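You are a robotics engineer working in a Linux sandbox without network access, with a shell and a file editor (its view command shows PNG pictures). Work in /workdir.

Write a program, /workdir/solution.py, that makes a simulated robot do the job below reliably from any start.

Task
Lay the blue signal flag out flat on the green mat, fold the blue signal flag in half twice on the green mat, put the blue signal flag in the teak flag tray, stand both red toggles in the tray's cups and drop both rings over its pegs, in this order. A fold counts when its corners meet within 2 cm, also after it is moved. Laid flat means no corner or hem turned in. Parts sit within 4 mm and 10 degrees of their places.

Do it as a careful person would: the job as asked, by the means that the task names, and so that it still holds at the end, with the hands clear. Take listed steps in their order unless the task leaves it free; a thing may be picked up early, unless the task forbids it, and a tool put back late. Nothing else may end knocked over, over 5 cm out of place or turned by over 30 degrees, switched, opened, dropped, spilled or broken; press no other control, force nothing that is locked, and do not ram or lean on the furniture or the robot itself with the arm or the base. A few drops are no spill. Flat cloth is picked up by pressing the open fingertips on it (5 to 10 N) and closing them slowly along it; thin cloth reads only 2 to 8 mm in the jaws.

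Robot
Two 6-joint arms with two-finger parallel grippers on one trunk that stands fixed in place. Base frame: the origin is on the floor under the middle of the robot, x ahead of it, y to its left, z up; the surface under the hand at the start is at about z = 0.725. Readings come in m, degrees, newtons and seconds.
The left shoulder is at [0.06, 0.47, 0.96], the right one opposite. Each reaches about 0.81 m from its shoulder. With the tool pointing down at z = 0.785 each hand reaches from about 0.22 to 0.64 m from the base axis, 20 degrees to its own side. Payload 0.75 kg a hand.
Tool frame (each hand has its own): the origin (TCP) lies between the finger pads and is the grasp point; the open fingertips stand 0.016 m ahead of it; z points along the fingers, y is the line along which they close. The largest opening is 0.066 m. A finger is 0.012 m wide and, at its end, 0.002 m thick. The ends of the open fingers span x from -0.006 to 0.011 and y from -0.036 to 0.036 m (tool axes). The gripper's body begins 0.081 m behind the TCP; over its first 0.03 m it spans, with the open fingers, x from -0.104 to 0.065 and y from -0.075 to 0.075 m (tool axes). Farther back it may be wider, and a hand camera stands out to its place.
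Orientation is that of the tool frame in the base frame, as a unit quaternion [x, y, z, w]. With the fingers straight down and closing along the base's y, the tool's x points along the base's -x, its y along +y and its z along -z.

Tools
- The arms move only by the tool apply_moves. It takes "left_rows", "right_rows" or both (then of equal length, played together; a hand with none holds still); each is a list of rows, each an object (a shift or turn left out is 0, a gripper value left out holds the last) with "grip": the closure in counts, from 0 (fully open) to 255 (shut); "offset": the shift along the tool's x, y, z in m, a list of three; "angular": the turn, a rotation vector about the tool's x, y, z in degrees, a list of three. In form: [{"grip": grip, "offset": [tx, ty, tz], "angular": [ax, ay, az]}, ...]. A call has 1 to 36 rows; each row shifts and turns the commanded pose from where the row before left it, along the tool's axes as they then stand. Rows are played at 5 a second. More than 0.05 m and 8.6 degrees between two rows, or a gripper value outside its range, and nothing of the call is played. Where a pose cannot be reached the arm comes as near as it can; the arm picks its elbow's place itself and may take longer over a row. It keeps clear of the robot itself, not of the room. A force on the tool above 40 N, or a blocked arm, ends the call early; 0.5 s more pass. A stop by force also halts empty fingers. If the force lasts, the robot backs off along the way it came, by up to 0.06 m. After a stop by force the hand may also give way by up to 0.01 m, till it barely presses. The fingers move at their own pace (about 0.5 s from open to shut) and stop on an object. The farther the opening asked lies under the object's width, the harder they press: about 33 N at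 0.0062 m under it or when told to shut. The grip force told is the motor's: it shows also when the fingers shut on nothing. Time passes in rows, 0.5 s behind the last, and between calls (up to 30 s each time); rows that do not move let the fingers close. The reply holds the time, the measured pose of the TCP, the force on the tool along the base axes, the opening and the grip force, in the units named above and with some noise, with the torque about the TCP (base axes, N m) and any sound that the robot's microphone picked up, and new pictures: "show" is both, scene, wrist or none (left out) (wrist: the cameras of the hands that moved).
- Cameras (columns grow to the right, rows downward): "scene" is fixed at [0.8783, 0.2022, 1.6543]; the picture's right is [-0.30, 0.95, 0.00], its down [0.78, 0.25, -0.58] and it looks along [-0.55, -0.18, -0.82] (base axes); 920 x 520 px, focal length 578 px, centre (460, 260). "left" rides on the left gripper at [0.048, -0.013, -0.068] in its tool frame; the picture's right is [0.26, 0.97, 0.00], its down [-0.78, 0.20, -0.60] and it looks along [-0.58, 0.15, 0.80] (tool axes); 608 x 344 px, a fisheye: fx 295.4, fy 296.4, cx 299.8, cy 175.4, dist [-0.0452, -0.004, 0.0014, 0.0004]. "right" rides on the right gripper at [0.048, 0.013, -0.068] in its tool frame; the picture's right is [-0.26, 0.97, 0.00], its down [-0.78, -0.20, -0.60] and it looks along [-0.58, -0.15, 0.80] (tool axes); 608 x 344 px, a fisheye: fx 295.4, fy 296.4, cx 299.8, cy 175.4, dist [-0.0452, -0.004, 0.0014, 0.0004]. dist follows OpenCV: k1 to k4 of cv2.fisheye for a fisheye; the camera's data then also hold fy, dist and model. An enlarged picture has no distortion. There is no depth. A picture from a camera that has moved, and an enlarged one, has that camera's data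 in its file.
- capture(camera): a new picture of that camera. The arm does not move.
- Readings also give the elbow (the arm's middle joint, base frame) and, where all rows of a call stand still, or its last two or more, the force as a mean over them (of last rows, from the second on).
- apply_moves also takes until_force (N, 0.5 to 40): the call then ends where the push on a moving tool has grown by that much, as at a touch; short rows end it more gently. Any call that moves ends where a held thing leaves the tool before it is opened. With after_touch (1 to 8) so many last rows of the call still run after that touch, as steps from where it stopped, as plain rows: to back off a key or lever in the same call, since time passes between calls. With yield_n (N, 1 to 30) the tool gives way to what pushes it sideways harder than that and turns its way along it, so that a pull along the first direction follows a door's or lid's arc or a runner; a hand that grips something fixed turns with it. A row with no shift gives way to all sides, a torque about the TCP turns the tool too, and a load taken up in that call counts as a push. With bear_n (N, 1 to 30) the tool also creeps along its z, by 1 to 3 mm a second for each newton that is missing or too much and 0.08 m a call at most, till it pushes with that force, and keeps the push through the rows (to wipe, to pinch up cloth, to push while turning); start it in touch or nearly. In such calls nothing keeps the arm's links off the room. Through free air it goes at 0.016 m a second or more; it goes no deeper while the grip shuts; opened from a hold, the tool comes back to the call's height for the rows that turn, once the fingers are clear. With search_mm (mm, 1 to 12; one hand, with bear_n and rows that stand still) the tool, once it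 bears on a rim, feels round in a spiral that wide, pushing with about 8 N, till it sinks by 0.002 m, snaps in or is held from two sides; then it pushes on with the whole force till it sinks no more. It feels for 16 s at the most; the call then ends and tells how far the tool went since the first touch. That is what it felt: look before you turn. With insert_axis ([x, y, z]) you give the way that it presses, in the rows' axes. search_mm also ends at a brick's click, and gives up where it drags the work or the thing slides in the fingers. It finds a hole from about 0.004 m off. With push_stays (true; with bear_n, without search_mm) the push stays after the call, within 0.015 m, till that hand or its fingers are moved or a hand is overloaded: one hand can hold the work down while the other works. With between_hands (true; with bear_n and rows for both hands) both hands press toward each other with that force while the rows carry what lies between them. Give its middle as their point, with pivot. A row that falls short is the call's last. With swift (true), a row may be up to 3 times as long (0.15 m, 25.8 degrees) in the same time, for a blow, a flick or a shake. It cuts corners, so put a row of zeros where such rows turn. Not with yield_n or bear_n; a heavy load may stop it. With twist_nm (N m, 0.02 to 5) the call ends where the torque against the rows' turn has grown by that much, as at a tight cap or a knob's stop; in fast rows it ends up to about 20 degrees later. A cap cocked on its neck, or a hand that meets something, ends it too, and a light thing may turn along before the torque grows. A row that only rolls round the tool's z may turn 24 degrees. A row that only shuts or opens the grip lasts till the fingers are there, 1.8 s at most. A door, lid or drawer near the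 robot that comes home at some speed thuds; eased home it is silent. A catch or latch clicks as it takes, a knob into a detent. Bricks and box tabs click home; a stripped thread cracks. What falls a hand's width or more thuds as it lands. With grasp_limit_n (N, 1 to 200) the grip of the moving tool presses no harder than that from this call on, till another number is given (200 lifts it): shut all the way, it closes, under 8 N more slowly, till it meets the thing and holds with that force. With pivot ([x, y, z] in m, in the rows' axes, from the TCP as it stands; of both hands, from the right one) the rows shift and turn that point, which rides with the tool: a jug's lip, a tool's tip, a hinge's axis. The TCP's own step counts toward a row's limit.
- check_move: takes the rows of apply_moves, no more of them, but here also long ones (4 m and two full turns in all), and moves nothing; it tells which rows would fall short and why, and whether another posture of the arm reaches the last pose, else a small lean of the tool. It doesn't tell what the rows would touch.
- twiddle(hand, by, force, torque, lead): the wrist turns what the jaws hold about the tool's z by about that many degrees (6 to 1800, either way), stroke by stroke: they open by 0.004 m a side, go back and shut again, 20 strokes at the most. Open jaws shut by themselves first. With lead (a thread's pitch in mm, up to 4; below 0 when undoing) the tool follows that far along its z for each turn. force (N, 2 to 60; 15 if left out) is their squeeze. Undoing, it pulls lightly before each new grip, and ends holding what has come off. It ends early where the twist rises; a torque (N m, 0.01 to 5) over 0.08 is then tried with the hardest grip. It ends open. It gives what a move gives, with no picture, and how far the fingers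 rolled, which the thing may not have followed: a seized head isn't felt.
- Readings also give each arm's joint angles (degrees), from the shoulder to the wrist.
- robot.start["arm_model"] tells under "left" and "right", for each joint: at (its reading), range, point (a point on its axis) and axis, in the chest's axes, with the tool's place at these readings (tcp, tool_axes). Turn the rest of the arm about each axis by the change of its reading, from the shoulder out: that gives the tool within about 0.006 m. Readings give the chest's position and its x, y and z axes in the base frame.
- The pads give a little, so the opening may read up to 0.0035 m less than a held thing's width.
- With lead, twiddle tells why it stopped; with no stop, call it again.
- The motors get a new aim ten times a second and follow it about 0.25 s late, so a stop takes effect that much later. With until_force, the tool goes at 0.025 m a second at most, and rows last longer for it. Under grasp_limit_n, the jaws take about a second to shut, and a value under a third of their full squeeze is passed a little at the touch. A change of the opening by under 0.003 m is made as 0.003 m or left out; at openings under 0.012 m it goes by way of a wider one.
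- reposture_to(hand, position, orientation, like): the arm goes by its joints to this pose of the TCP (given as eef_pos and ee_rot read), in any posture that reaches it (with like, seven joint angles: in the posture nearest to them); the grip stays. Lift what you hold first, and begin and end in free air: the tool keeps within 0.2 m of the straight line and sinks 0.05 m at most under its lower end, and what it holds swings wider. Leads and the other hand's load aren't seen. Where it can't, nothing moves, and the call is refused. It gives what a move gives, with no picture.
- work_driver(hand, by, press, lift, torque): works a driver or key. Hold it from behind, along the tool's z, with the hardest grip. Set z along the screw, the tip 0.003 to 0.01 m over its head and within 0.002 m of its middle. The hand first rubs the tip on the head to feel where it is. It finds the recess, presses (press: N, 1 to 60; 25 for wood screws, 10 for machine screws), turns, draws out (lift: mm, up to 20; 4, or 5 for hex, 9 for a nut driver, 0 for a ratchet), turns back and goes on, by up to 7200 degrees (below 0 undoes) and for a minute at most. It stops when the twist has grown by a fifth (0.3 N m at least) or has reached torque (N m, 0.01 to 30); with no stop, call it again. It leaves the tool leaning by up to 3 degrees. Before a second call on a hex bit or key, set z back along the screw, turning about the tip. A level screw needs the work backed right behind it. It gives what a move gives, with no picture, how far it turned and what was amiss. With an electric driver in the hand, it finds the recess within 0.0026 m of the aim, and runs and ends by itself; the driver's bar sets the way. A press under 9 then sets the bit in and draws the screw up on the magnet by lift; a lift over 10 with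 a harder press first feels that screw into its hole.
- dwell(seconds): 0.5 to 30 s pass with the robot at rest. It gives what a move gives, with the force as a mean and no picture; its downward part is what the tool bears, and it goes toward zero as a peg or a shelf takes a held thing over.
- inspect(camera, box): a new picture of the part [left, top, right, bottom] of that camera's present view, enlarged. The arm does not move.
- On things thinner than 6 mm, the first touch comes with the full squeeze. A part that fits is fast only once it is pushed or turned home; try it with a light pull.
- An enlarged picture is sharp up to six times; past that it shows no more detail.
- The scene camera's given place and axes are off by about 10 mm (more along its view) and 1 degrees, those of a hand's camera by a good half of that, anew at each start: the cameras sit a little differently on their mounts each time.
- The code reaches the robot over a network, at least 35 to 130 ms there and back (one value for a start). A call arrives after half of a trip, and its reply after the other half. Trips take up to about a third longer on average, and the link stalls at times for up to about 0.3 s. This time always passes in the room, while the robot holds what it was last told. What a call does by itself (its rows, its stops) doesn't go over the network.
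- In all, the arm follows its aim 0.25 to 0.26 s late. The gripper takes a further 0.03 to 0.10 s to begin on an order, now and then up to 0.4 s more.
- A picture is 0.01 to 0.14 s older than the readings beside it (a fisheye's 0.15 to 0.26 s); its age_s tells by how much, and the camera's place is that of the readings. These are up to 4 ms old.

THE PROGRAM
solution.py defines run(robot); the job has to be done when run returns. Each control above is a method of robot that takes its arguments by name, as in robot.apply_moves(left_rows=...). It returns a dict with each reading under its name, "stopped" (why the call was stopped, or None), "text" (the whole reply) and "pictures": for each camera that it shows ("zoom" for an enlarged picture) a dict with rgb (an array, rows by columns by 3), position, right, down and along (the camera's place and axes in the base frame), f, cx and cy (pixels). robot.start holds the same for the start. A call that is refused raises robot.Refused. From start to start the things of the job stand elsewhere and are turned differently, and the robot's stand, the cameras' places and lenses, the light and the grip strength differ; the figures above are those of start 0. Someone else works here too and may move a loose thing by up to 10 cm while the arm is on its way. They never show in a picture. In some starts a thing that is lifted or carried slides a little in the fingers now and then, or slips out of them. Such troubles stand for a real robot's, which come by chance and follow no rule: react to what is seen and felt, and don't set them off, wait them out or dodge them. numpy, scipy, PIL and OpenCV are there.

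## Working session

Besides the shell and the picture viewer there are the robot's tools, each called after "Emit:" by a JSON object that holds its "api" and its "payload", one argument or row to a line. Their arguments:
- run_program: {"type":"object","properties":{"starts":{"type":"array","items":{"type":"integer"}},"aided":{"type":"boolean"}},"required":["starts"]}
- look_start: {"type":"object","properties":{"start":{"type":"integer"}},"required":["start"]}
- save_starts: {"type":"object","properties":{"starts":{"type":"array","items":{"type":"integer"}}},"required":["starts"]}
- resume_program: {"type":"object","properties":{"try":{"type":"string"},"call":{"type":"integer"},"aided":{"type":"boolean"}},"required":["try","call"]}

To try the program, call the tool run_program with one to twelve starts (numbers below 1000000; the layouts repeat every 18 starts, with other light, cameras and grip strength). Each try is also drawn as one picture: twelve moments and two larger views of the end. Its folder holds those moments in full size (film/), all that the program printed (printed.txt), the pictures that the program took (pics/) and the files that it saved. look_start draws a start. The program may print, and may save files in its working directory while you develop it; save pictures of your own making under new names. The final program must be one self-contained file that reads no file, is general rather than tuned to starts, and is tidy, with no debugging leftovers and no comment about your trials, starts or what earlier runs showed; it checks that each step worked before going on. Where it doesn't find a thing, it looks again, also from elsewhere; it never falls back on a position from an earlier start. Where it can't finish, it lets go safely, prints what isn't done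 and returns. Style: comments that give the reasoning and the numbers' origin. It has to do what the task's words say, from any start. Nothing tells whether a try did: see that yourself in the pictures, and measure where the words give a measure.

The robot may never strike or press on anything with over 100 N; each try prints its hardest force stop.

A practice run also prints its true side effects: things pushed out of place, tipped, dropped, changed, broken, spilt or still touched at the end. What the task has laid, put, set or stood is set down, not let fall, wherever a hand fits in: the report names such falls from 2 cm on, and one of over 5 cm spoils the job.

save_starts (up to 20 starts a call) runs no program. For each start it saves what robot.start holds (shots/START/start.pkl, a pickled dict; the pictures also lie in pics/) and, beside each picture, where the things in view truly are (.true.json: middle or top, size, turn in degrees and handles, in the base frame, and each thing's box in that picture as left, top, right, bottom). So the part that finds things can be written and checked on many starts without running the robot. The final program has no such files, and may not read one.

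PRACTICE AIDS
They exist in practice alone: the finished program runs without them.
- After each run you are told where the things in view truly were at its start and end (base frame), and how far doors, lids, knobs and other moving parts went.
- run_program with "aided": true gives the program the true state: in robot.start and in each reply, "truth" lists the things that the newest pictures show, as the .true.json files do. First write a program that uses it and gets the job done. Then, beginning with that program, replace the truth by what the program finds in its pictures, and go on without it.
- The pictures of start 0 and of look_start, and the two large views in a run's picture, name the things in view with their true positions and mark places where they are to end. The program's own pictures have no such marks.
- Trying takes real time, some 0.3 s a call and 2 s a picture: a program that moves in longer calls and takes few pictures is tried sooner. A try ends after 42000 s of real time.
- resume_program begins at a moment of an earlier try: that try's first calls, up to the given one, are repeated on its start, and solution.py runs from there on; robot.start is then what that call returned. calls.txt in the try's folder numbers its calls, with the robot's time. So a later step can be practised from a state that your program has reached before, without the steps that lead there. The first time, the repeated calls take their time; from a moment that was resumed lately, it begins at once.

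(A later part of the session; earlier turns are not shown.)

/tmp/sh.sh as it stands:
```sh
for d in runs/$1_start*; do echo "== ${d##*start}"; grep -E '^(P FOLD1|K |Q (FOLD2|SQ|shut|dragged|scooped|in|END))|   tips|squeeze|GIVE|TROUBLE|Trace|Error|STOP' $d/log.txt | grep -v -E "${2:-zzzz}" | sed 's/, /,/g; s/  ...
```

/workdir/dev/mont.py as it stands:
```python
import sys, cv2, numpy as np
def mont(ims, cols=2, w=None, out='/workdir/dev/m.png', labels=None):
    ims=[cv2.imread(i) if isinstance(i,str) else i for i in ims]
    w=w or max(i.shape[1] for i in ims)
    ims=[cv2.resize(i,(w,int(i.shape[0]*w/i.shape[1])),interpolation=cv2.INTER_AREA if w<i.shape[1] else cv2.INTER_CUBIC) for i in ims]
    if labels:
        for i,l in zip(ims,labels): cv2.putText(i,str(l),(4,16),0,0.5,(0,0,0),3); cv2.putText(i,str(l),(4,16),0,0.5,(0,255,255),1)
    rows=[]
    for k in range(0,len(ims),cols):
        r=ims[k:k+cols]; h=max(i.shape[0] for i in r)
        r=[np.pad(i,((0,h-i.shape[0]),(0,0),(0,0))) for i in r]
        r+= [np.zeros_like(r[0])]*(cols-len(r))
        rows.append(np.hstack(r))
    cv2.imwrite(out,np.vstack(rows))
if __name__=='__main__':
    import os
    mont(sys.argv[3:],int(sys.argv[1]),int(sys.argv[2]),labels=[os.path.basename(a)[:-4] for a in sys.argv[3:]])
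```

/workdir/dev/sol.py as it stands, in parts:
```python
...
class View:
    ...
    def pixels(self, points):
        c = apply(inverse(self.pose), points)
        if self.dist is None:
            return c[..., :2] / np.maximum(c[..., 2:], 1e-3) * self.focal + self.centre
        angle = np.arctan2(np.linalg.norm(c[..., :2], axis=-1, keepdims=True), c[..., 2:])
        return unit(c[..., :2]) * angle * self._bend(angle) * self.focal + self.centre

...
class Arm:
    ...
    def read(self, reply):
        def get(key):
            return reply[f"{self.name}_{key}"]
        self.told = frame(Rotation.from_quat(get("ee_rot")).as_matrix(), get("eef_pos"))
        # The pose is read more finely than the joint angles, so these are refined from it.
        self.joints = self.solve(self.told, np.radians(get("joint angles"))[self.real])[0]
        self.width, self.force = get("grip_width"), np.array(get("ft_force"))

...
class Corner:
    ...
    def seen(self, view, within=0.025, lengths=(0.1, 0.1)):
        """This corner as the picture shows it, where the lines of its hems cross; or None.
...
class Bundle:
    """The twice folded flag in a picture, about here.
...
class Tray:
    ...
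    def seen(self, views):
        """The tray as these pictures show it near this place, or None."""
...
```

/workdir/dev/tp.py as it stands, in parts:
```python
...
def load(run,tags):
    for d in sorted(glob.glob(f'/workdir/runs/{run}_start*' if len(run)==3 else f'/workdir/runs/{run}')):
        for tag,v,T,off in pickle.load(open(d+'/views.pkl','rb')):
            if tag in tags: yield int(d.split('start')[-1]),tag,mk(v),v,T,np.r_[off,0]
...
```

View /workdir/dev/m.png

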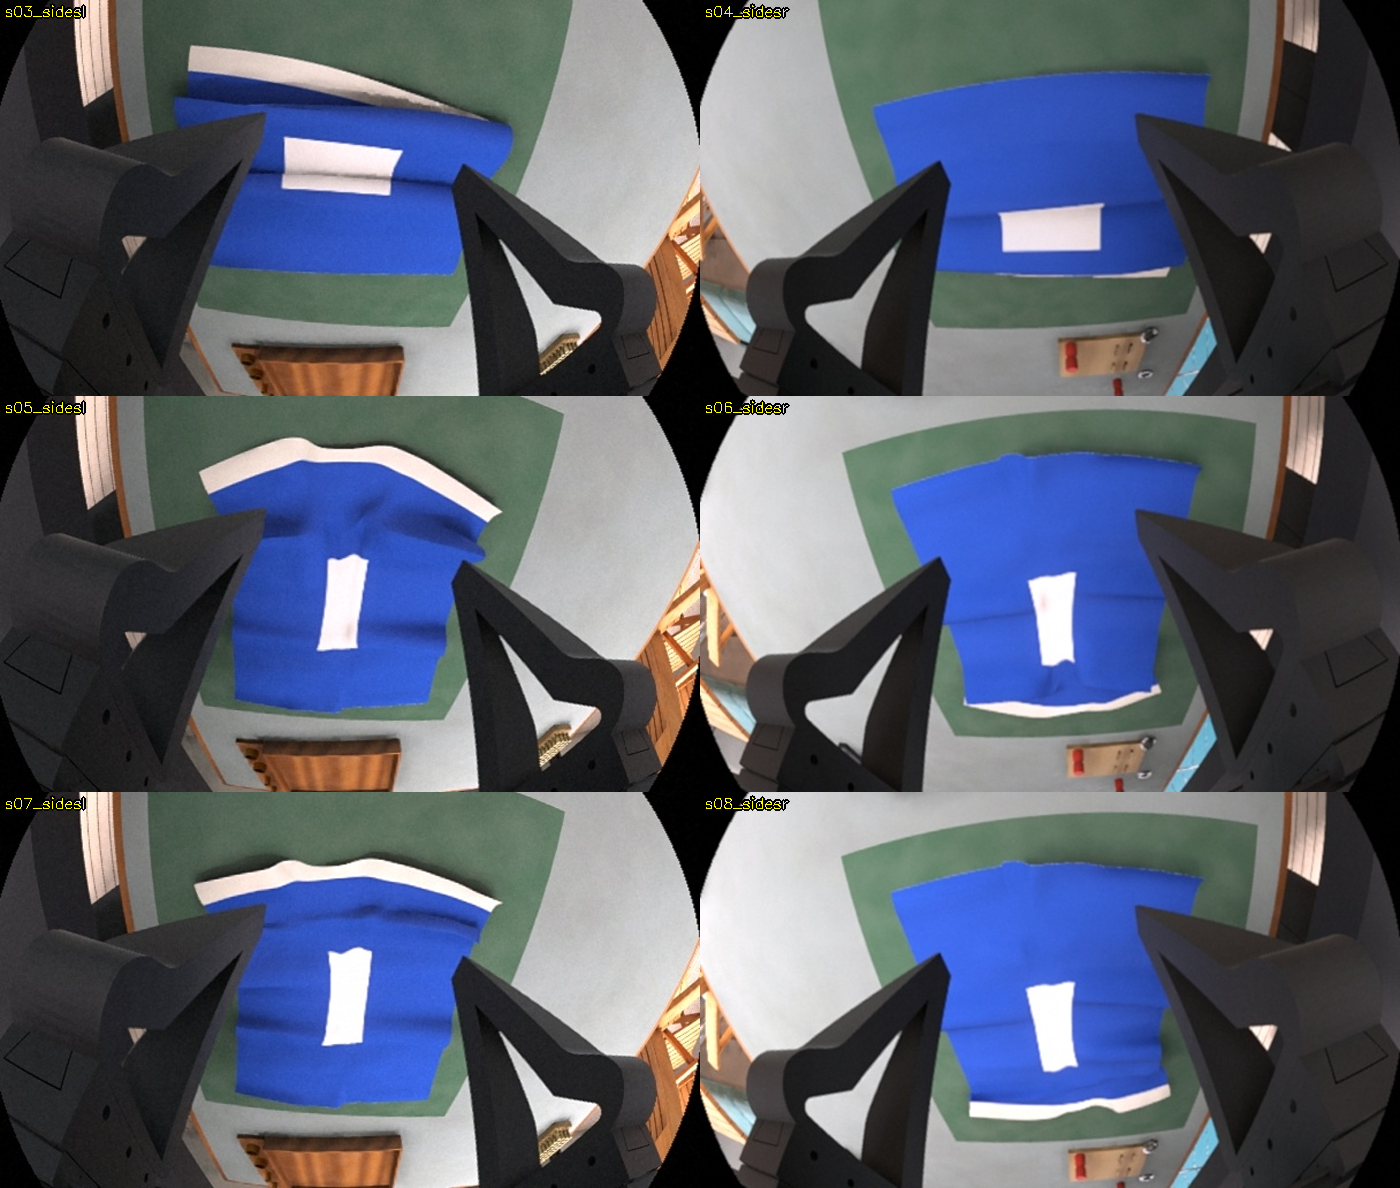

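```bash
cd /workdir; bash /tmp/sh.sh 060 'scooped|Q in|STOP|^K|FOLD1|shut|dragged' | cut -c1-130; cat dev/e_sq2.py
```

```text
== 252
Q FOLD2   t116 MAX 44 H 44 at [432,-40] [[-3,22,3],[-2,-4,0],[10,-20,2],[-5,4,17]]
   tips W [[-4,20],[1,6]] B [[8,-21]] spread 42
   squeeze 54 out 55 yaw 55 lean 10  [[29,13],[8,-3],[2,-22],[13,4]]
Q SQ      t136 MAX 39 H 37 at [442,-33] [[3,14,13],[-12,-4,1],[12,-22,1],[-2,10,8]]
   tips W [[4,17]] B [] spread 0
   tips W [[3,22]] B [] spread 0
   squeeze 42 out 75 yaw 75 lean 10  [[5,7],[-19,-1],[-14,-26],[1,9]]
Q SQ      t185 MAX 45 H 41 at [490,-392] [[-8,15,30],[-4,-12,10],[22,-13,11],[-11,11,23]]
   tips W [[-1,19]] B [] spread 0
Q END     t189 MAX 46 H 42 at [490,-392] [[-8,15,31],[-3,-12,10],[23,-13,11],[-11,11,23]]
== 253
Q FOLD2   t105 MAX 48 H 45 at [455,-49] [[-6,11,7],[6,-2,4],[17,-18,1],[-18,11,16]]
   tips W [[-13,14],[-4,11]] B [[5,-4]] spread 25
   squeeze 42 out 61 yaw 61 lean 10  [[16,4],[10,-12],[2,-30],[10,14]]
Q SQ      t128 MAX 30 H 30 at [472,1] [[-2,7,3],[1,-2,2],[11,-14,2],[-10,8,2]]
   tips W [[-11,4],[-3,4]] B [[-1,-4],[10,-16]] spread 29
   squeeze 42 out 61 yaw 61 lean 12  [[22,7],[16,0],[10,-15],[19,14]]
Q SQ      t147 MAX 26 H 26 at [487,13] [[-2,7,0],[-6,0,1],[12,-13,5],[-5,7,10]]
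   tips W [[-3,6]] B [[12,-14]] spread 24
   tips W [[-1,6]] B [[11,-14]] spread 23
   squeeze 42 out 60 yaw 60 lean 10  [[22,8],[10,8],[8,-12],[18,6]]
Q SQ      t202 MAX 20 H 20 at [571,-392] [[0,9,12],[-3,-4,8],[5,-10,8],[-1,6,15]]
   tips W [[1,6]] B [[5,-13]] spread 19
Q END     t206 MAX 20 H 20 at [571,-392] [[0,9,12],[-3,-4,8],[5,-10,8],[-1,6,15]]
== 254
Q FOLD2   t114 MAX 61 H 61 at [446,68] [[3,9,4],[-22,16,3],[20,-29,1],[-1,3,12]]
   tips W [[2,10]] B [[19,-26]] spread 39
   squeeze 58 out 39 yaw -141 lean 10  [[18,15],[4,36],[8,-25],[11,12]]
Q SQ      t136 MAX 19 H 15 at [468,84] [[5,3,13],[-10,5,1],[2,-4,2],[1,-3,14]]
   tips W [[13,6]] B [] spread 0
   tips W [[17,6]] B [] spread 0
   squeeze 42 out 34 yaw 34 lean 10  [[4,3],[-7,15],[-2,-1],[-4,0]]
Q SQ      t193 MAX 24 H 22 at [535,-395] [[9,0,23],[-11,8,12],[2,0,6],[1,-7,24]]
   tips W [[15,2]] B [[-9,9]] spread 25
   squeeze 42 out 34 yaw 59 lean 10  [[12,-10],[9,11],[9,-4],[2,-7]]
Q SQ      t210 MAX 20 H 8 at [549,-377] [[4,2,25],[-3,-1,7],[1,-3,6],[-1,1,25]]
   tips W [[13,6]] B [] spread 0
Q END     t214 MAX 20 H 8 at [549,-377] [[4,2,25],[-3,-1,7],[1,-3,6],[-1,1,25]]
== 255
Q FOLD2   t82 MAX 31 H 30 at [438,-9] [[7,-8,4],[-14,15,9],[4,4,1],[2,-10,12]]
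   tips W [[8,-8]] B [[-11,17],[4,2]] spread 31
   squeeze 49 out 57 yaw 57 lean 16  [[8,-10],[15,20],[16,-1],[3,-7]]
Q SQ      t105 MAX 16 H 9 at [461,34] [[0,-1,6],[1,5,0],[3,1,4],[-4,-3,13]]
   tips W [[1,-2]] B [[0,4],[3,0]] spread 6
   tips W [[3,-3]] B [[-2,3],[3,1]] spread 8
   squeeze 42 out 32 yaw 32 lean 10  [[15,1],[14,9],[15,5],[13,2]]
Q SQ      t153 MAX 15 H 10 at [509,-417] [[4,-3,10],[-5,1,9],[-2,5,8],[3,-3,20]]
   tips W [[8,-2]] B [[-2,3]] spread 11
Q END     t157 MAX 15 H 10 at [509,-417] [[4,-3,10],[-5,1,9],[-2,5,8],[3,-3,20]]
== 256
Q FOLD2   t122 MAX 31 H 31 at [431,-47] [[15,-2,5],[-15,7,3],[-6,0,0],[7,-3,13]]
   tips W [[16,-3]] B [[-15,5]] spread 32
   squeeze 50 out 51 yaw 66 lean 10  [[17,-14],[13,17],[10,6],[13,-7]]
Q SQ      t142 MAX 27 H 21 at [438,-40] [[3,5,15],[3,5,1],[4,0,0],[-11,-11,17]]
   tips W [[8,7]] B [] spread 0
   tips W [[-1,11],[9,10]] B [[5,-11]] spread 22
   squeeze 42 out 62 yaw 66 lean 10  [[10,1],[7,2],[4,-3],[-11,8]]
Q SQ      t191 MAX 23 H 22 at [478,-403] [[5,7,27],[3,2,9],[5,-1,7],[-12,-7,22]]
   tips W [[11,14]] B [[6,-9]] spread 23
Q END     t194 MAX 23 H 22 at [478,-403] [[5,7,27],[3,2,9],[5,-1,7],[-12,-7,22]]
== 257
Q FOLD2   t107 MAX 38 H 36 at [418,-23] [[13,6,3],[-22,8,2],[-1,-6,0],[10,-9,14]]
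   tips W [[12,4],[14,-7]] B [] spread 11
   squeeze 42 out 54 yaw 54 lean 10  [[20,0],[1,30],[2,5],[6,-6]]
Q SQ      t131 MAX 35 H 34 at [449,20] [[14,6,5],[-20,8,2],[-4,-8,0],[10,-6,15]]
   tips W [[14,4],[14,-5]] B [[-21,6]] spread 36
   squeeze 52 out 54 yaw 78 lean 16  [[19,-19],[13,15],[1,-5],[7,-17]]
Q SQ      t147 MAX 28 H 26 at [459,29] [[-7,10,11],[-2,8,1],[8,-11,1],[1,-8,17]]
   tips W [[-6,11],[11,-10]] B [] spread 27
   tips W [[-2,7],[22,-14]] B [[-8,6]] spread 36
   squeeze 56 out 48 yaw 50 lean 10  [[17,18],[15,22],[11,8],[9,-5]]
Q SQ      t194 MAX 23 H 18 at [496,-398] [[-7,7,20],[5,6,6],[6,-5,6],[-2,-7,12]]
   tips W [[-4,4]] B [[3,3],[3,-7]] spread 13
Q END     t198 MAX 23 H 18 at [496,-398] [[-7,7,20],[5,6,6],[6,-5,6],[-2,-7,12]]
== 258
Q FOLD2   t111 MAX 47 H 47 at [441,-55] [[21,-10,9],[-20,13,5],[-12,8,1],[11,-9,16]]
   tips W [[8,-4]] B [[-19,11],[-13,5]] spread 31
   squeeze 51 out 58 yaw 58 lean 10  [[16,-26],[13,21],[13,11],[11,-17]]
Q SQ      t130 MAX 14 H 14 at [448,-39] [[8,0,1],[-5,5,2],[-3,2,0],[1,-5,7]]
   tips W [[10,-4]] B [[-5,2]] spread 16
   tips W [[7,-1]] B [] spread 0
   squeeze 42 out 36 yaw 36 lean 10  [[15,-2],[8,9],[8,7],[7,4]]
Q SQ      t176 MAX 13 H 11 at [521,-457] [[7,1,6],[-1,1,7],[-4,0,7],[-1,-3,15]]
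   tips W [[5,-1]] B [] spread 0
Q END     t180 MAX 13 H 11 at [521,-457] [[7,1,6],[-1,1,7],[-4,0,7],[-1,-3,15]]
== 259
Q FOLD2   t120 MAX 17 H 13 at [433,74] [[2,-3,6],[5,2,7],[1,2,0],[-8,-1,14]]
   tips W [[2,-3]] B [[5,1]] spread 5
   squeeze 42 out 49 yaw -131 lean 10  [[15,0],[21,1],[18,4],[10,9]]
Q SQ      t149 MAX 15 H 12 at [469,120] [[2,1,9],[5,-2,0],[1,1,2],[-7,1,9]]
   tips W [[-1,-6]] B [[2,1],[5,-1]] spread 8
   tips W [[-2,-6]] B [[-7,2],[1,-4]] spread 10
   squeeze 42 out 70 yaw 70 lean 10  [[18,-1],[18,-7],[22,4],[9,5]]
Q SQ      t198 MAX 18 H 14 at [519,-293] [[0,3,16],[6,-1,8],[-1,4,7],[-7,-6,19]]
   tips W [[-3,1]] B [[-2,-6]] spread 7
Q END     t202 MAX 18 H 14 at [519,-293] [[0,3,16],[6,-1,8],[-1,4,7],[-7,-6,19]]
== 260
Q FOLD2   t107 MAX 36 H 36 at [431,-39] [[6,9,2],[-15,3,1],[15,-18,1],[-6,7,14]]
   tips W [[6,6]] B [[14,-19]] spread 27
   squeeze 42 out 62 yaw 62 lean 10  [[25,7],[10,22],[5,-14],[18,16]]
Q SQ      t126 MAX 24 H 23 at [438,-25] [[1,7,11],[-5,-1,0],[3,-14,0],[0,8,1]]
   tips W [[3,5]] B [[4,-17]] spread 22
   tips W [[5,14]] B [[0,-14]] spread 29
   squeeze 42 out 51 yaw 51 lean 10  [[20,1],[8,2],[1,-14],[21,2]]
Q SQ      t172 MAX 30 H 29 at [537,-434] [[4,9,19],[-9,-1,8],[4,-18,7],[1,11,13]]
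   tips W [[7,13]] B [[3,-18]] spread 31
   squeeze 42 out 51 yaw 51 lean 10  [[22,3],[6,7],[1,-13],[22,7]]
Q SQ      t188 MAX 38 H 34 at [551,-423] [[4,11,21],[-8,-1,6],[7,-21,6],[-2,12,23]]
   tips W [[6,17]] B [[6,-20]] spread 37
Q END     t192 MAX 38 H 34 at [551,-423] [[4,11,21],[-8,-1,6],[7,-21,6],[-2,12,23]]
== 261
Q FOLD2   t102 MAX 21 H 21 at [445,55] [[8,-7,3],[-8,6,6],[2,0,1],[-3,2,15]]
   tips W [[-7,-1]] B [[-6,5],[3,2]] spread 10
   squeeze 42 out 62 yaw -118 lean 10  [[17,-16],[21,4],[20,-8],[19,-2]]
Q SQ      t128 MAX 32 H 29 at [470,102] [[3,-15,7],[2,4,6],[7,1,1],[-11,11,22]]
   tips W [[-18,10]] B [[2,4],[7,2]] spread 27
   squeeze 47 out 62 yaw -104 lean 10  [[-6,-20],[11,-15],[10,-20],[15,-1]]
Q SQ      t146 MAX 36 H 30 at [470,136] [[-5,-12,15],[5,2,6],[14,-1,1],[-14,10,20]]
   tips W [[-22,11]] B [[6,1],[15,0]] spread 38
   tips W [[-8,7]] B [[14,6]] spread 22
   squeeze 42 out 105 yaw 105 lean 10  [[-2,4],[12,2],[12,-13],[10,11]]
Q SQ      t202 MAX 19 H 15 at [478,-311] [[4,-10,22],[-2,3,9],[4,5,11],[-5,1,23]]
   tips W [[-5,7]] B [[5,5]] spread 10
Q END     t205 MAX 19 H 15 at [478,-311] [[4,-10,22],[-2,3,9],[4,5,11],[-5,1,23]]
== 262
Q FOLD2   t109 MAX 38 H 35 at [433,-36] [[-4,4,7],[4,2,6],[17,-9,1],[-17,4,14]]
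   tips W [[-2,4]] B [[4,2],[14,-10]] spread 22
   squeeze 42 out 57 yaw 57 lean 10  [[14,8],[16,1],[14,-16],[7,18]]
Q SQ      t128 MAX 12 H 12 at [446,-28] [[-3,4,1],[3,-1,0],[5,-4,1],[-6,0,5]]
   tips W [[-4,3]] B [[1,-2],[4,-6]] spread 11
   tips W [[-3,1]] B [[-1,-1],[3,-3]] spread 7
   squeeze 42 out 48 yaw 48 lean 10  [[17,0],[17,-4],[19,-9],[10,1]]
Q SQ      t180 MAX 10 H 9 at [493,-371] [[-2,4,13],[2,-2,11],[4,1,11],[-5,-3,15]]
   tips W [[-7,-5]] B [[2,-1]] spread 10
Q END     t183 MAX 10 H 9 at [493,-371] [[-2,4,12],[2,-2,11],[4,1,11],[-5,-3,14]]
== 263
TROUBLE the flag does not lie flat
def popq():
    q=open('/workdir/dev/queue.txt').read().strip().split('\n'); open('/workdir/dev/queue.txt','w').write('\n'.join(q[1:])+'\n'); return q[0]
V=dict(wmin=0.042,extra=0.012,depth=0.012,pull=0.4,shut=0.003,force=9.0,amin=0,amax=25,lift=0,drag=0,stow=0,n=1,hid=0.008,back=1.0,turn=0)
def squeeze2(rig, arm, tips, lead, out):
    aside=np.cross(UP,out)
    tips=tips+[lead+V['hid']*aside-0.003*out,lead-V['hid']*aside-0.003*out]
    first,second=max(tips,key=lambda p:p@aside),min(tips,key=lambda p:p@aside)
    ang=np.clip(wrapped(bearing(first-second)-90-bearing(out)),V['amin'],V['amax'])
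    sq=heading(bearing(out)+ang); across=np.cross(UP,sq)
    force=V['force']; opening=np.clip((first-second)@across+V['extra'],V['wmin'],JAW)
    spot,pull=(first+second)/2-V['depth']*out,V['pull']*opening*heading(bearing(out)+V['turn'])
    R = leaning(arm, [spot + pull + (V['drag'])*out+ UP * 0.03], bearing(-arm.side * sq), 10)
    goal = tips_at(at(spot - 0.0085 * R[:, 0], spot[2]), R)
    C=true_corners(rig)
    log('   squeeze', mm(opening), 'out', round(bearing(out)), 'yaw', round(bearing(-R[:, 0])), 'lean', round(lean_of(R)),'corners (r,t) from spot',mm(np.c_[(C-spot)@sq,(C-spot)@across]))
    for height, back, speed in ((0.04, 0.014, 0.15), (0.02, 0.014, 0.07), (0.009, 0.007, 0.04), (0.0005, 0, 0.03)):
        rig.move({arm: shifted(resting(goal), UP * height - out * back*V['back'])}, speed, free=back > 0, jaws={arm: opening})
    bear(rig, [arm], force)
    stroke(rig, {arm: goal}, force, {arm: [[opening]]})
    dbg('aim', rig, {arm: goal})
    dbg('shape', rig, 'down')
    start = tips_of(arm.pose)
    for share in np.linspace(0, 1, 4)[1:]:
        width = opening + share * (V['shut'] - opening)
        if rig.move({arm: tips_at(at(start + share * pull, tips_of(arm.pose)[2]), R)}, 0.03,
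                    push={arm: force * (0.4 * out - UP)}, jaws={arm: width})["stopped"]:
            arm.push = np.zeros(3)
            bear(rig, [arm], force)
        stroke(rig, {arm: goal}, force, {arm: [[width]]})
    dbg('shape', rig, 'shut')
    if V['drag'] or V['lift']:
        rig.run({arm: [arm.joints] * 2}, push={arm: -UP}, jaws={arm: 0})
        P=arm.pose
        rig.move({arm:[shifted(P,UP*V['lift']+0.3*V['drag']*out),shifted(P,UP*0.003+V['drag']*out)]},0.08)
        dbg('shape', rig, 'dragged')
    rig.run({arm: [arm.joints] * 2}, push={arm: -UP}, jaws={arm: max(0.012,V['shut'])})
    rig.move({arm: [shifted(arm.pose, UP * h) for h in (0.004, 0.008, 0.035)]}, 0.1)
    dbg('shape', rig, 'SQ')
    return (first + second) / 2 + pull+V['drag']*out
def join_corners(rig, bundle, level, anyway=False):
    near, out = at(bundle.corner, level), bundle.out
    V.update(VAR(anyway)); log('VAR',VAR(anyway))
    for attempt in range(3):
        outside = tips_at(near + (0.02+V['drag']) * out + UP * 0.04, attitude(bearing(-out) - 20, 10))
        arm = rig.left if rig.left.stretch(outside) < REACH - 0.008 and not V.get('right') else rig.right
        whites, blues = view_tips(rig, arm, near, out)
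        lead = max(whites, key=lambda tip: tip @ out)
        tips = [tip for tip in whites + blues if attempt == 0 or np.linalg.norm(tip - lead) < 0.035]
        if attempt==2 or attempt and np.ptp(np.array(tips)@np.cross(UP,out))<0.016: break
        near=squeeze2(rig,arm,tips,lead,out); V.update(drag=0,lift=0)
def VAR(mat): return dict(drag=0.035,lift=0.035) if mat and START%2 else dict(drag=0,lift=0)
@guarded
def run(robot):
    rig,mat=begin(robot)
    keeper=TrayKeeper(rig)
    middle=fold_flag(rig,mat,keeper)
    stow_flag(rig,keeper,middle)
    rig.hold(rig.arms,8,show='scene'); shape(rig,'END')
```

```bash
cd /workdir; cat /tmp/td.py; cat dev/tp.py; cat /tmp/strip.py
```

```text
import sys
exec(open('/workdir/dev/tp.py').read())
out_=[]; show=sys.argv[2:]; 
for run in sys.argv[1].split(','):
  cnt={}
  for st,tag,v,d,T,off in load(run,['tips']):
    if v.dist is not None: continue
    k=cnt[st]=cnt.get(st,-1)+1
    f=[t for t in T if t['name']=='blue signal flag'][0]; C=np.array(f['own_corners'])+off; m=C.mean(0)
    out=unit((m-np.array(f['centre'])-off)*[1,1,0]); near=at(m,TABLE+(0.006 if m[1]<-0.22 else 0))
    W,B=loose_corners(v,near,out); A=np.array(W+B)
    H=np.linalg.norm((C[:,None]-C)[...,:2],axis=2).max(); S=np.linalg.norm(A[:,None]-A,axis=2).max() if len(A) else -1
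    err=[min(np.linalg.norm((p-C)[:,:2],axis=1)) for p in A]
    flag='BAD' if len(A) and max(err)>0.008 else 'under' if S<H-0.008 else ''
    print(run,f'{st}:{k}',d['who'][0],round(bearing(out)),'H',mm(H),'S',mm(S),'W',mm([(p-m)[:2] for p in W]),'B',mm([(p-m)[:2] for p in B]),'true',mm(C-at(m,TABLE)),flag)
    if f'{run}:{st}:{k}' in show:
        im=np.clip(v.rgb[...,::-1],0,255).astype(np.uint8).copy(); s=600/im.shape[1]; im=cv2.resize(im,None,fx=s,fy=s,interpolation=cv2.INTER_AREA)
        for i,p in enumerate(v.pixels(C)*s): cv2.circle(im,tuple(int(x) for x in p),2,(0,0,255),-1); cv2.putText(im,str(i),(int(p[0])+4,int(p[1])-4),0,0.45,(0,0,255),1)
        for p in A: cv2.circle(im,tuple(int(x) for x in v.pixels(p+UP*0.005)*s),6,(0,255,255),1)
        cv2.putText(im,f'{run}:{st}:{k} {d["who"]}',(5,15),0,0.5,(0,255,255),1); out_.append(im)
if out_:
  H=max(i.shape[0] for i in out_); out=[cv2.copyMakeBorder(i,0,H-i.shape[0],0,0,0) for i in out_]
  while len(out)%3: out.append(out[0]*0)
  cv2.imwrite('/workdir/dev/m.png',np.vstack([np.hstack(out[i:i+3]) for i in range(0,len(out),3)]))
import sys,glob,pickle,time,re,json; sys.path.insert(0,'/workdir/dev')
from mont import mont
exec('\n\n'.join(open(f).read() for f in sorted(glob.glob('/workdir/src/*.py'))))
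NOTE=[]
def dbg(kind,*a):
    if kind=='log': NOTE.append(' '.join(map(str,a)).replace('np.float64',''))
def note():
    s='; '.join(NOTE); NOTE.clear(); return s
def mk(d):
    v=View.__new__(View); v.rgb=d['rgb'].astype(np.float32); v.focal=d['focal']; v.centre=d['centre']; v.dist=d['dist']; v.pose=d['pose']; v.eye=v.pose[:3,3]; return v
np.set_printoptions(suppress=True,linewidth=200,precision=3)
def mm(x): return (np.asarray(x)*1000).round().astype(int).tolist()
def load(run,tags):
    for d in sorted(glob.glob(f'/workdir/runs/{run}_start*' if len(run)==3 else f'/workdir/runs/{run}')):
        for tag,v,T,off in pickle.load(open(d+'/views.pkl','rb')):
            if tag in tags: yield int(d.split('start')[-1]),tag,mk(v),v,T,np.r_[off,0]
def things(T,name,off): return [(np.array(t['centre'])+off,t) for t in T if t['name']==name]
import sys
exec(open('/workdir/dev/tp.py').read())
for run in sys.argv[1].split(','):
  for st,tag,v,d,T,off in load(run,['bundle']):
    f=[t for t in T if t['name']=='blue signal flag'][0]; C=np.array(f['own_corners'])+off; m=C.mean(0); c=np.array(f['centre'])+off
    b=Bundle(v,c)
    if b.corner is None: print(run,st,'NONE'); continue
    print(run,st,'out',round(bearing(b.out)),'true',round(bearing(m-c)),'near err',mm((b.corner-m)[:2]),'H',mm(np.linalg.norm((C[:,None]-C)[...,:2],axis=2).max()),end=' | ')
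```

```bash
cd /workdir; python3 /tmp/td.py 060 060:253:0 060:257:0 060:254:0 060:260:0 060:252:1 060:261:0 060:258:0 060:256:1 060:262:0 | grep -E ':0 |BAD|under' | sed 's/, /,/g' | cut -c1-190; python3 /tmp/strip.py 060
```

```text
060 252:0 r 44 H 44 S 42 W [[-5,20],[1,6]] B [[8,-21]] true [[-3,22,3],[-2,-4,0],[10,-20,2],[-5,4,17]] 
060 252:2 r 70 H 38 S 41 W [[3,22]] B [[25,-13]] true [[-6,14,29],[-5,-12,12],[21,-13,13],[-9,10,20]] BAD
060 252:3 r 71 H 42 S 8 W [[-8,18],[-1,19]] B [] true [[-8,15,31],[-3,-12,10],[23,-13,11],[-11,11,23]] BAD
060 253:0 r 40 H 45 S 44 W [[-13,14],[-4,11]] B [[5,-4],[15,-19]] true [[-6,11,7],[6,-2,4],[17,-18,1],[-18,11,16]] 
060 254:0 l 37 H 61 S 39 W [[2,9]] B [[19,-26]] true [[3,9,4],[-22,16,3],[20,-29,1],[-1,3,12]] under
060 254:1 r 40 H 15 S 0 W [[13,6]] B [] true [[5,3,13],[-10,5,1],[2,-4,2],[1,-3,14]] BAD
060 254:2 r 33 H 18 S 0 W [[17,6]] B [] true [[7,2,25],[-10,6,12],[4,-5,6],[1,-5,24]] BAD
060 254:4 r 37 H 8 S 0 W [[14,6]] B [] true [[4,2,25],[-3,-1,7],[1,-3,6],[-1,1,25]] BAD
060 255:0 r 46 H 30 S 30 W [[8,-7]] B [[-11,17],[4,2]] true [[7,-8,4],[-14,15,9],[4,4,1],[2,-10,12]] 
060 256:0 r 43 H 31 S 32 W [[16,-3]] B [[-15,5]] true [[15,-2,5],[-15,7,3],[-6,0,0],[7,-3,13]] 
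060 256:1 r 47 H 21 S 0 W [[8,7]] B [] true [[3,5,15],[3,5,1],[4,0,0],[-11,-11,17]] under
060 256:2 r 54 H 22 S 23 W [[-1,11],[8,10]] B [[6,-11]] true [[4,7,21],[2,4,7],[5,0,6],[-11,-9,23]] BAD
060 256:3 r 55 H 22 S 23 W [[11,14]] B [[6,-9]] true [[5,7,27],[3,2,9],[5,-1,7],[-12,-7,22]] BAD
060 257:0 r 52 H 36 S 11 W [[12,4],[14,-7]] B [] true [[13,6,3],[-22,8,2],[-1,-6,0],[10,-9,14]] under
060 257:2 r 55 H 26 S 0 W [[-6,11]] B [] true [[-7,10,11],[-2,8,1],[8,-11,1],[1,-8,17]] under
060 257:3 r 53 H 28 S 36 W [[-2,7],[22,-14]] B [[-9,6]] true [[-3,8,14],[-7,9,7],[1,-3,6],[10,-13,19]] BAD
060 258:0 r 40 H 47 S 49 W [[25,-11]] B [[-19,11],[-14,5]] true [[21,-10,9],[-20,13,5],[-12,8,1],[11,-9,16]] 
060 258:2 r 29 H 13 S 0 W [[7,-1]] B [] true [[8,-2,8],[-4,3,9],[-3,1,6],[-2,-2,16]] under
060 258:3 r 30 H 11 S 0 W [[5,-1]] B [] true [[7,1,6],[-1,1,7],[-4,0,7],[-1,-3,15]] under
060 259:0 l 47 H 13 S 5 W [[2,-3]] B [[5,1]] true [[2,-3,6],[5,2,7],[1,2,0],[-8,-1,14]] under
060 259:3 r 67 H 14 S 0 W [[-4,1]] B [] true [[0,3,16],[6,-1,8],[-1,4,7],[-7,-6,19]] under
060 260:0 r 47 H 36 S 28 W [[6,6]] B [[14,-20]] true [[6,9,2],[-15,3,1],[15,-18,1],[-6,7,14]] under
060 261:0 l 37 H 21 S 19 W [[9,-6]] B [[-7,6],[3,2]] true [[8,-7,3],[-8,6,6],[2,0,1],[-3,2,15]] 
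060 261:1 l 42 H 29 S 10 W [[5,-6]] B [[2,4],[7,2]] true [[3,-15,7],[2,4,6],[7,1,1],[-11,11,22]] under
060 261:2 l 53 H 30 S 25 W [[-10,3]] B [[5,1],[14,0]] true [[-5,-12,15],[5,2,6],[14,-1,1],[-14,10,20]] BAD
060 262:0 r 43 H 35 S 22 W [[-3,4]] B [[4,2],[14,-10]] true [[-4,4,7],[4,2,6],[17,-9,1],[-17,4,14]] under
060 252 out 54 true 44 near err [-23, 5] H 44 | 060 252 out 53 true 46 near err [-20, 4] H 37 | 060 252 out 78 true 70 near err [-22, -1] H 38 | 060 253 out 61 true 40 near err [-30, 16] H 45 | 060 253 out 55 true 55 near err [-8, 3] H 26 | 060 253 out 60 true 52 near err [-1, 10] H 25 | 060 254 out 38 true 37 near err [-16, 2] H 61 | 060 254 out 39 true 40 near err [-11, 1] H 15 | 060 254 out 33 true 33 near err [1, -4] H 18 | 060 255 out 56 true 46 near err [-34, -7] H 30 | 060 255 out 45 true 44 near err [-21, -5] H 9 | 060 255 out 31 true 40 near err [7, -7] H 8 | 060 256 out 50 true 43 near err [-11, 4] H 31 | 060 256 out 45 true 47 near err [-2, -1] H 21 | 060 256 out 61 true 54 near err [2, 7] H 22 | 060 257 out 55 true 52 near err [-12, -8] H 36 | 060 257 out 54 true 55 near err [-16, -2] H 26 | 060 257 out 47 true 53 near err [1, -12] H 28 | 060 258 out 58 true 40 near err [-30, 6] H 47 | 060 258 out 42 true 47 near err [-3, -8] H 14 | 060 258 out 34 true 29 near err [-8, 1] H 13 | 060 259 out 50 true 47 near err [-3, -6] H 13 | 060 259 out 50 true 45 near err [-5, -1] H 12 | 060 259 out 71 true 67 near err [-9, 1] H 15 | 060 260 out 62 true 47 near err [-25, 11] H 36 | 060 260 out 52 true 50 near err [-17, 2] H 23 | 060 260 out 51 true 40 near err [-17, 12] H 26 | 060 261 out 61 true 37 near err [-43, 9] H 21 | 060 261 out 39 true 53 near err [3, 9] H 30 | 060 261 NONE
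060 261 out 105 true 81 near err [-14, -2] H 24 | 060 262 out 57 true 43 near err [-23, 3] H 35 | 060 262 out 52 true 48 near err [-24, -3] H 12 | 060 262 out 48 true 48 near err [-8, 6] H 13 | 
```

View /workdir/dev/m.png

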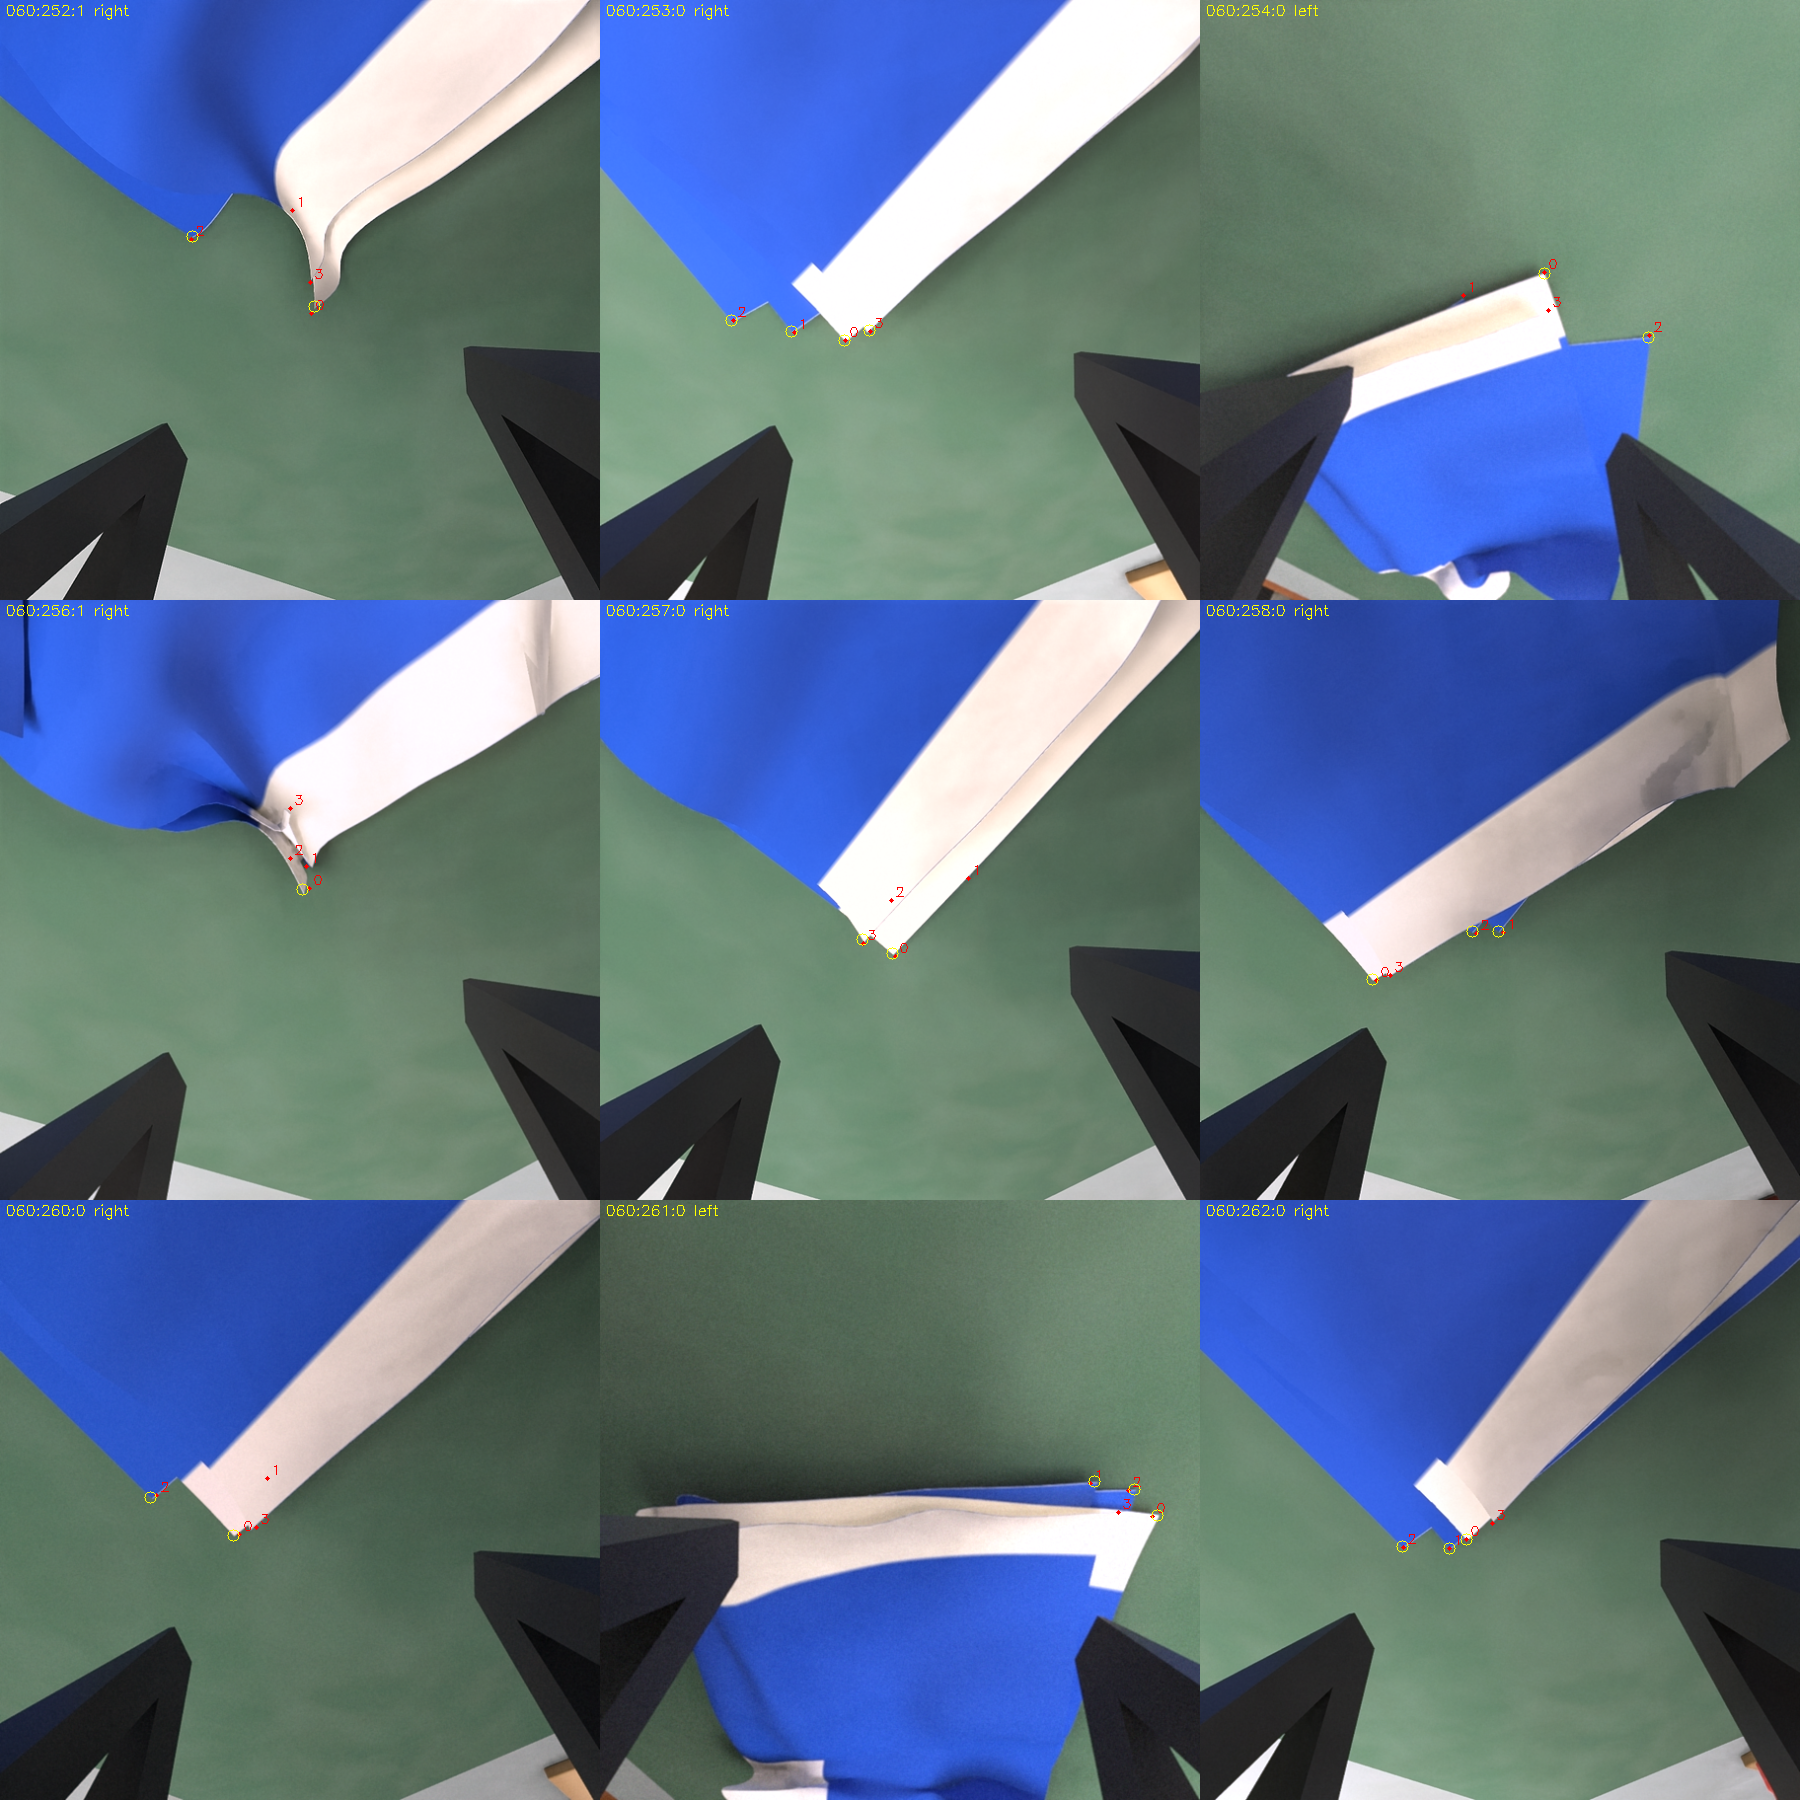

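```bash
cd /workdir; cat > /tmp/bv.py <<'E'
import sys
exec(open('/workdir/dev/tp.py').read())
ims=[]; seen={}
for st,tag,v,d,T,off in load(sys.argv[1],['bundle']):
    k=seen[st]=seen.get(st,-1)+1
    if f'{st}:{k}' not in sys.argv[2:]: continue
    f=[t for t in T if t['name']=='blue signal flag'][0]; C=np.array(f['own_corners'])+off; c=np.array(f['centre'])+off
    b=Bundle(v,c); im=np.clip(v.rgb[...,::-1],0,255).astype(np.uint8).copy()
    for p in v.pixels(C): cv2.circle(im,tuple(int(x) for x in p),2,(0,0,255),-1)
    if b.corner is not None: cv2.circle(im,tuple(int(x) for x in v.pixels(b.corner)),5,(0,255,255),1)
    cv2.putText(im,f'{st}:{k}',(5,15),0,0.5,(0,255,255),1); ims.append(im)
while len(ims)%3: ims.append(ims[0]*0)
cv2.imwrite('/workdir/dev/m.png',np.vstack([np.hstack(ims[i:i+3]) for i in range(0,len(ims),3)]))
E
python3 /tmp/bv.py 060 253:0 255:0 258:0 261:0 260:0 254:0 261:2 261:3 252:2; grep -n "def lookout" -A16 src/*.py
```

```text
src/50_tray.py:15:def lookout(arm, target, distance, yaw, lean=0.0):
src/50_tray.py-16-    """The pose from which the hand camera sees the target just clear of the fingertips."""
src/50_tray.py-17-    sight = unit([-0.30, arm.side * 0.12, 0.95])
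src/50_tray.py-18-    for tilt in range(0, 40, 3):
src/50_tray.py-19-        R = tilted(attitude(yaw, lean), -heading(arm.outward(target)), tilt)
src/50_tray.py-20-        T = frame(R, target - R @ (sight * distance + [0.048, -arm.side * 0.013, -0.068]))
src/50_tray.py-21-        if arm.stretch(T) < REACH - 0.02:
src/50_tray.py-22-            break
src/50_tray.py-23-    return T
src/50_tray.py-24-
src/50_tray.py-25-
src/50_tray.py-26-class TrayKeeper:
src/50_tray.py-27-    """Knows where the tray is, slides it aside for the work and brings it back afterwards."""
src/50_tray.py-28-
src/50_tray.py-29-    def __init__(self, rig):
src/50_tray.py-30-        self.rig, self.tray = rig, None
src/50_tray.py-31-        self.moved = np.zeros(3)       # by the robot; what others do to it is theirs to answer for
```

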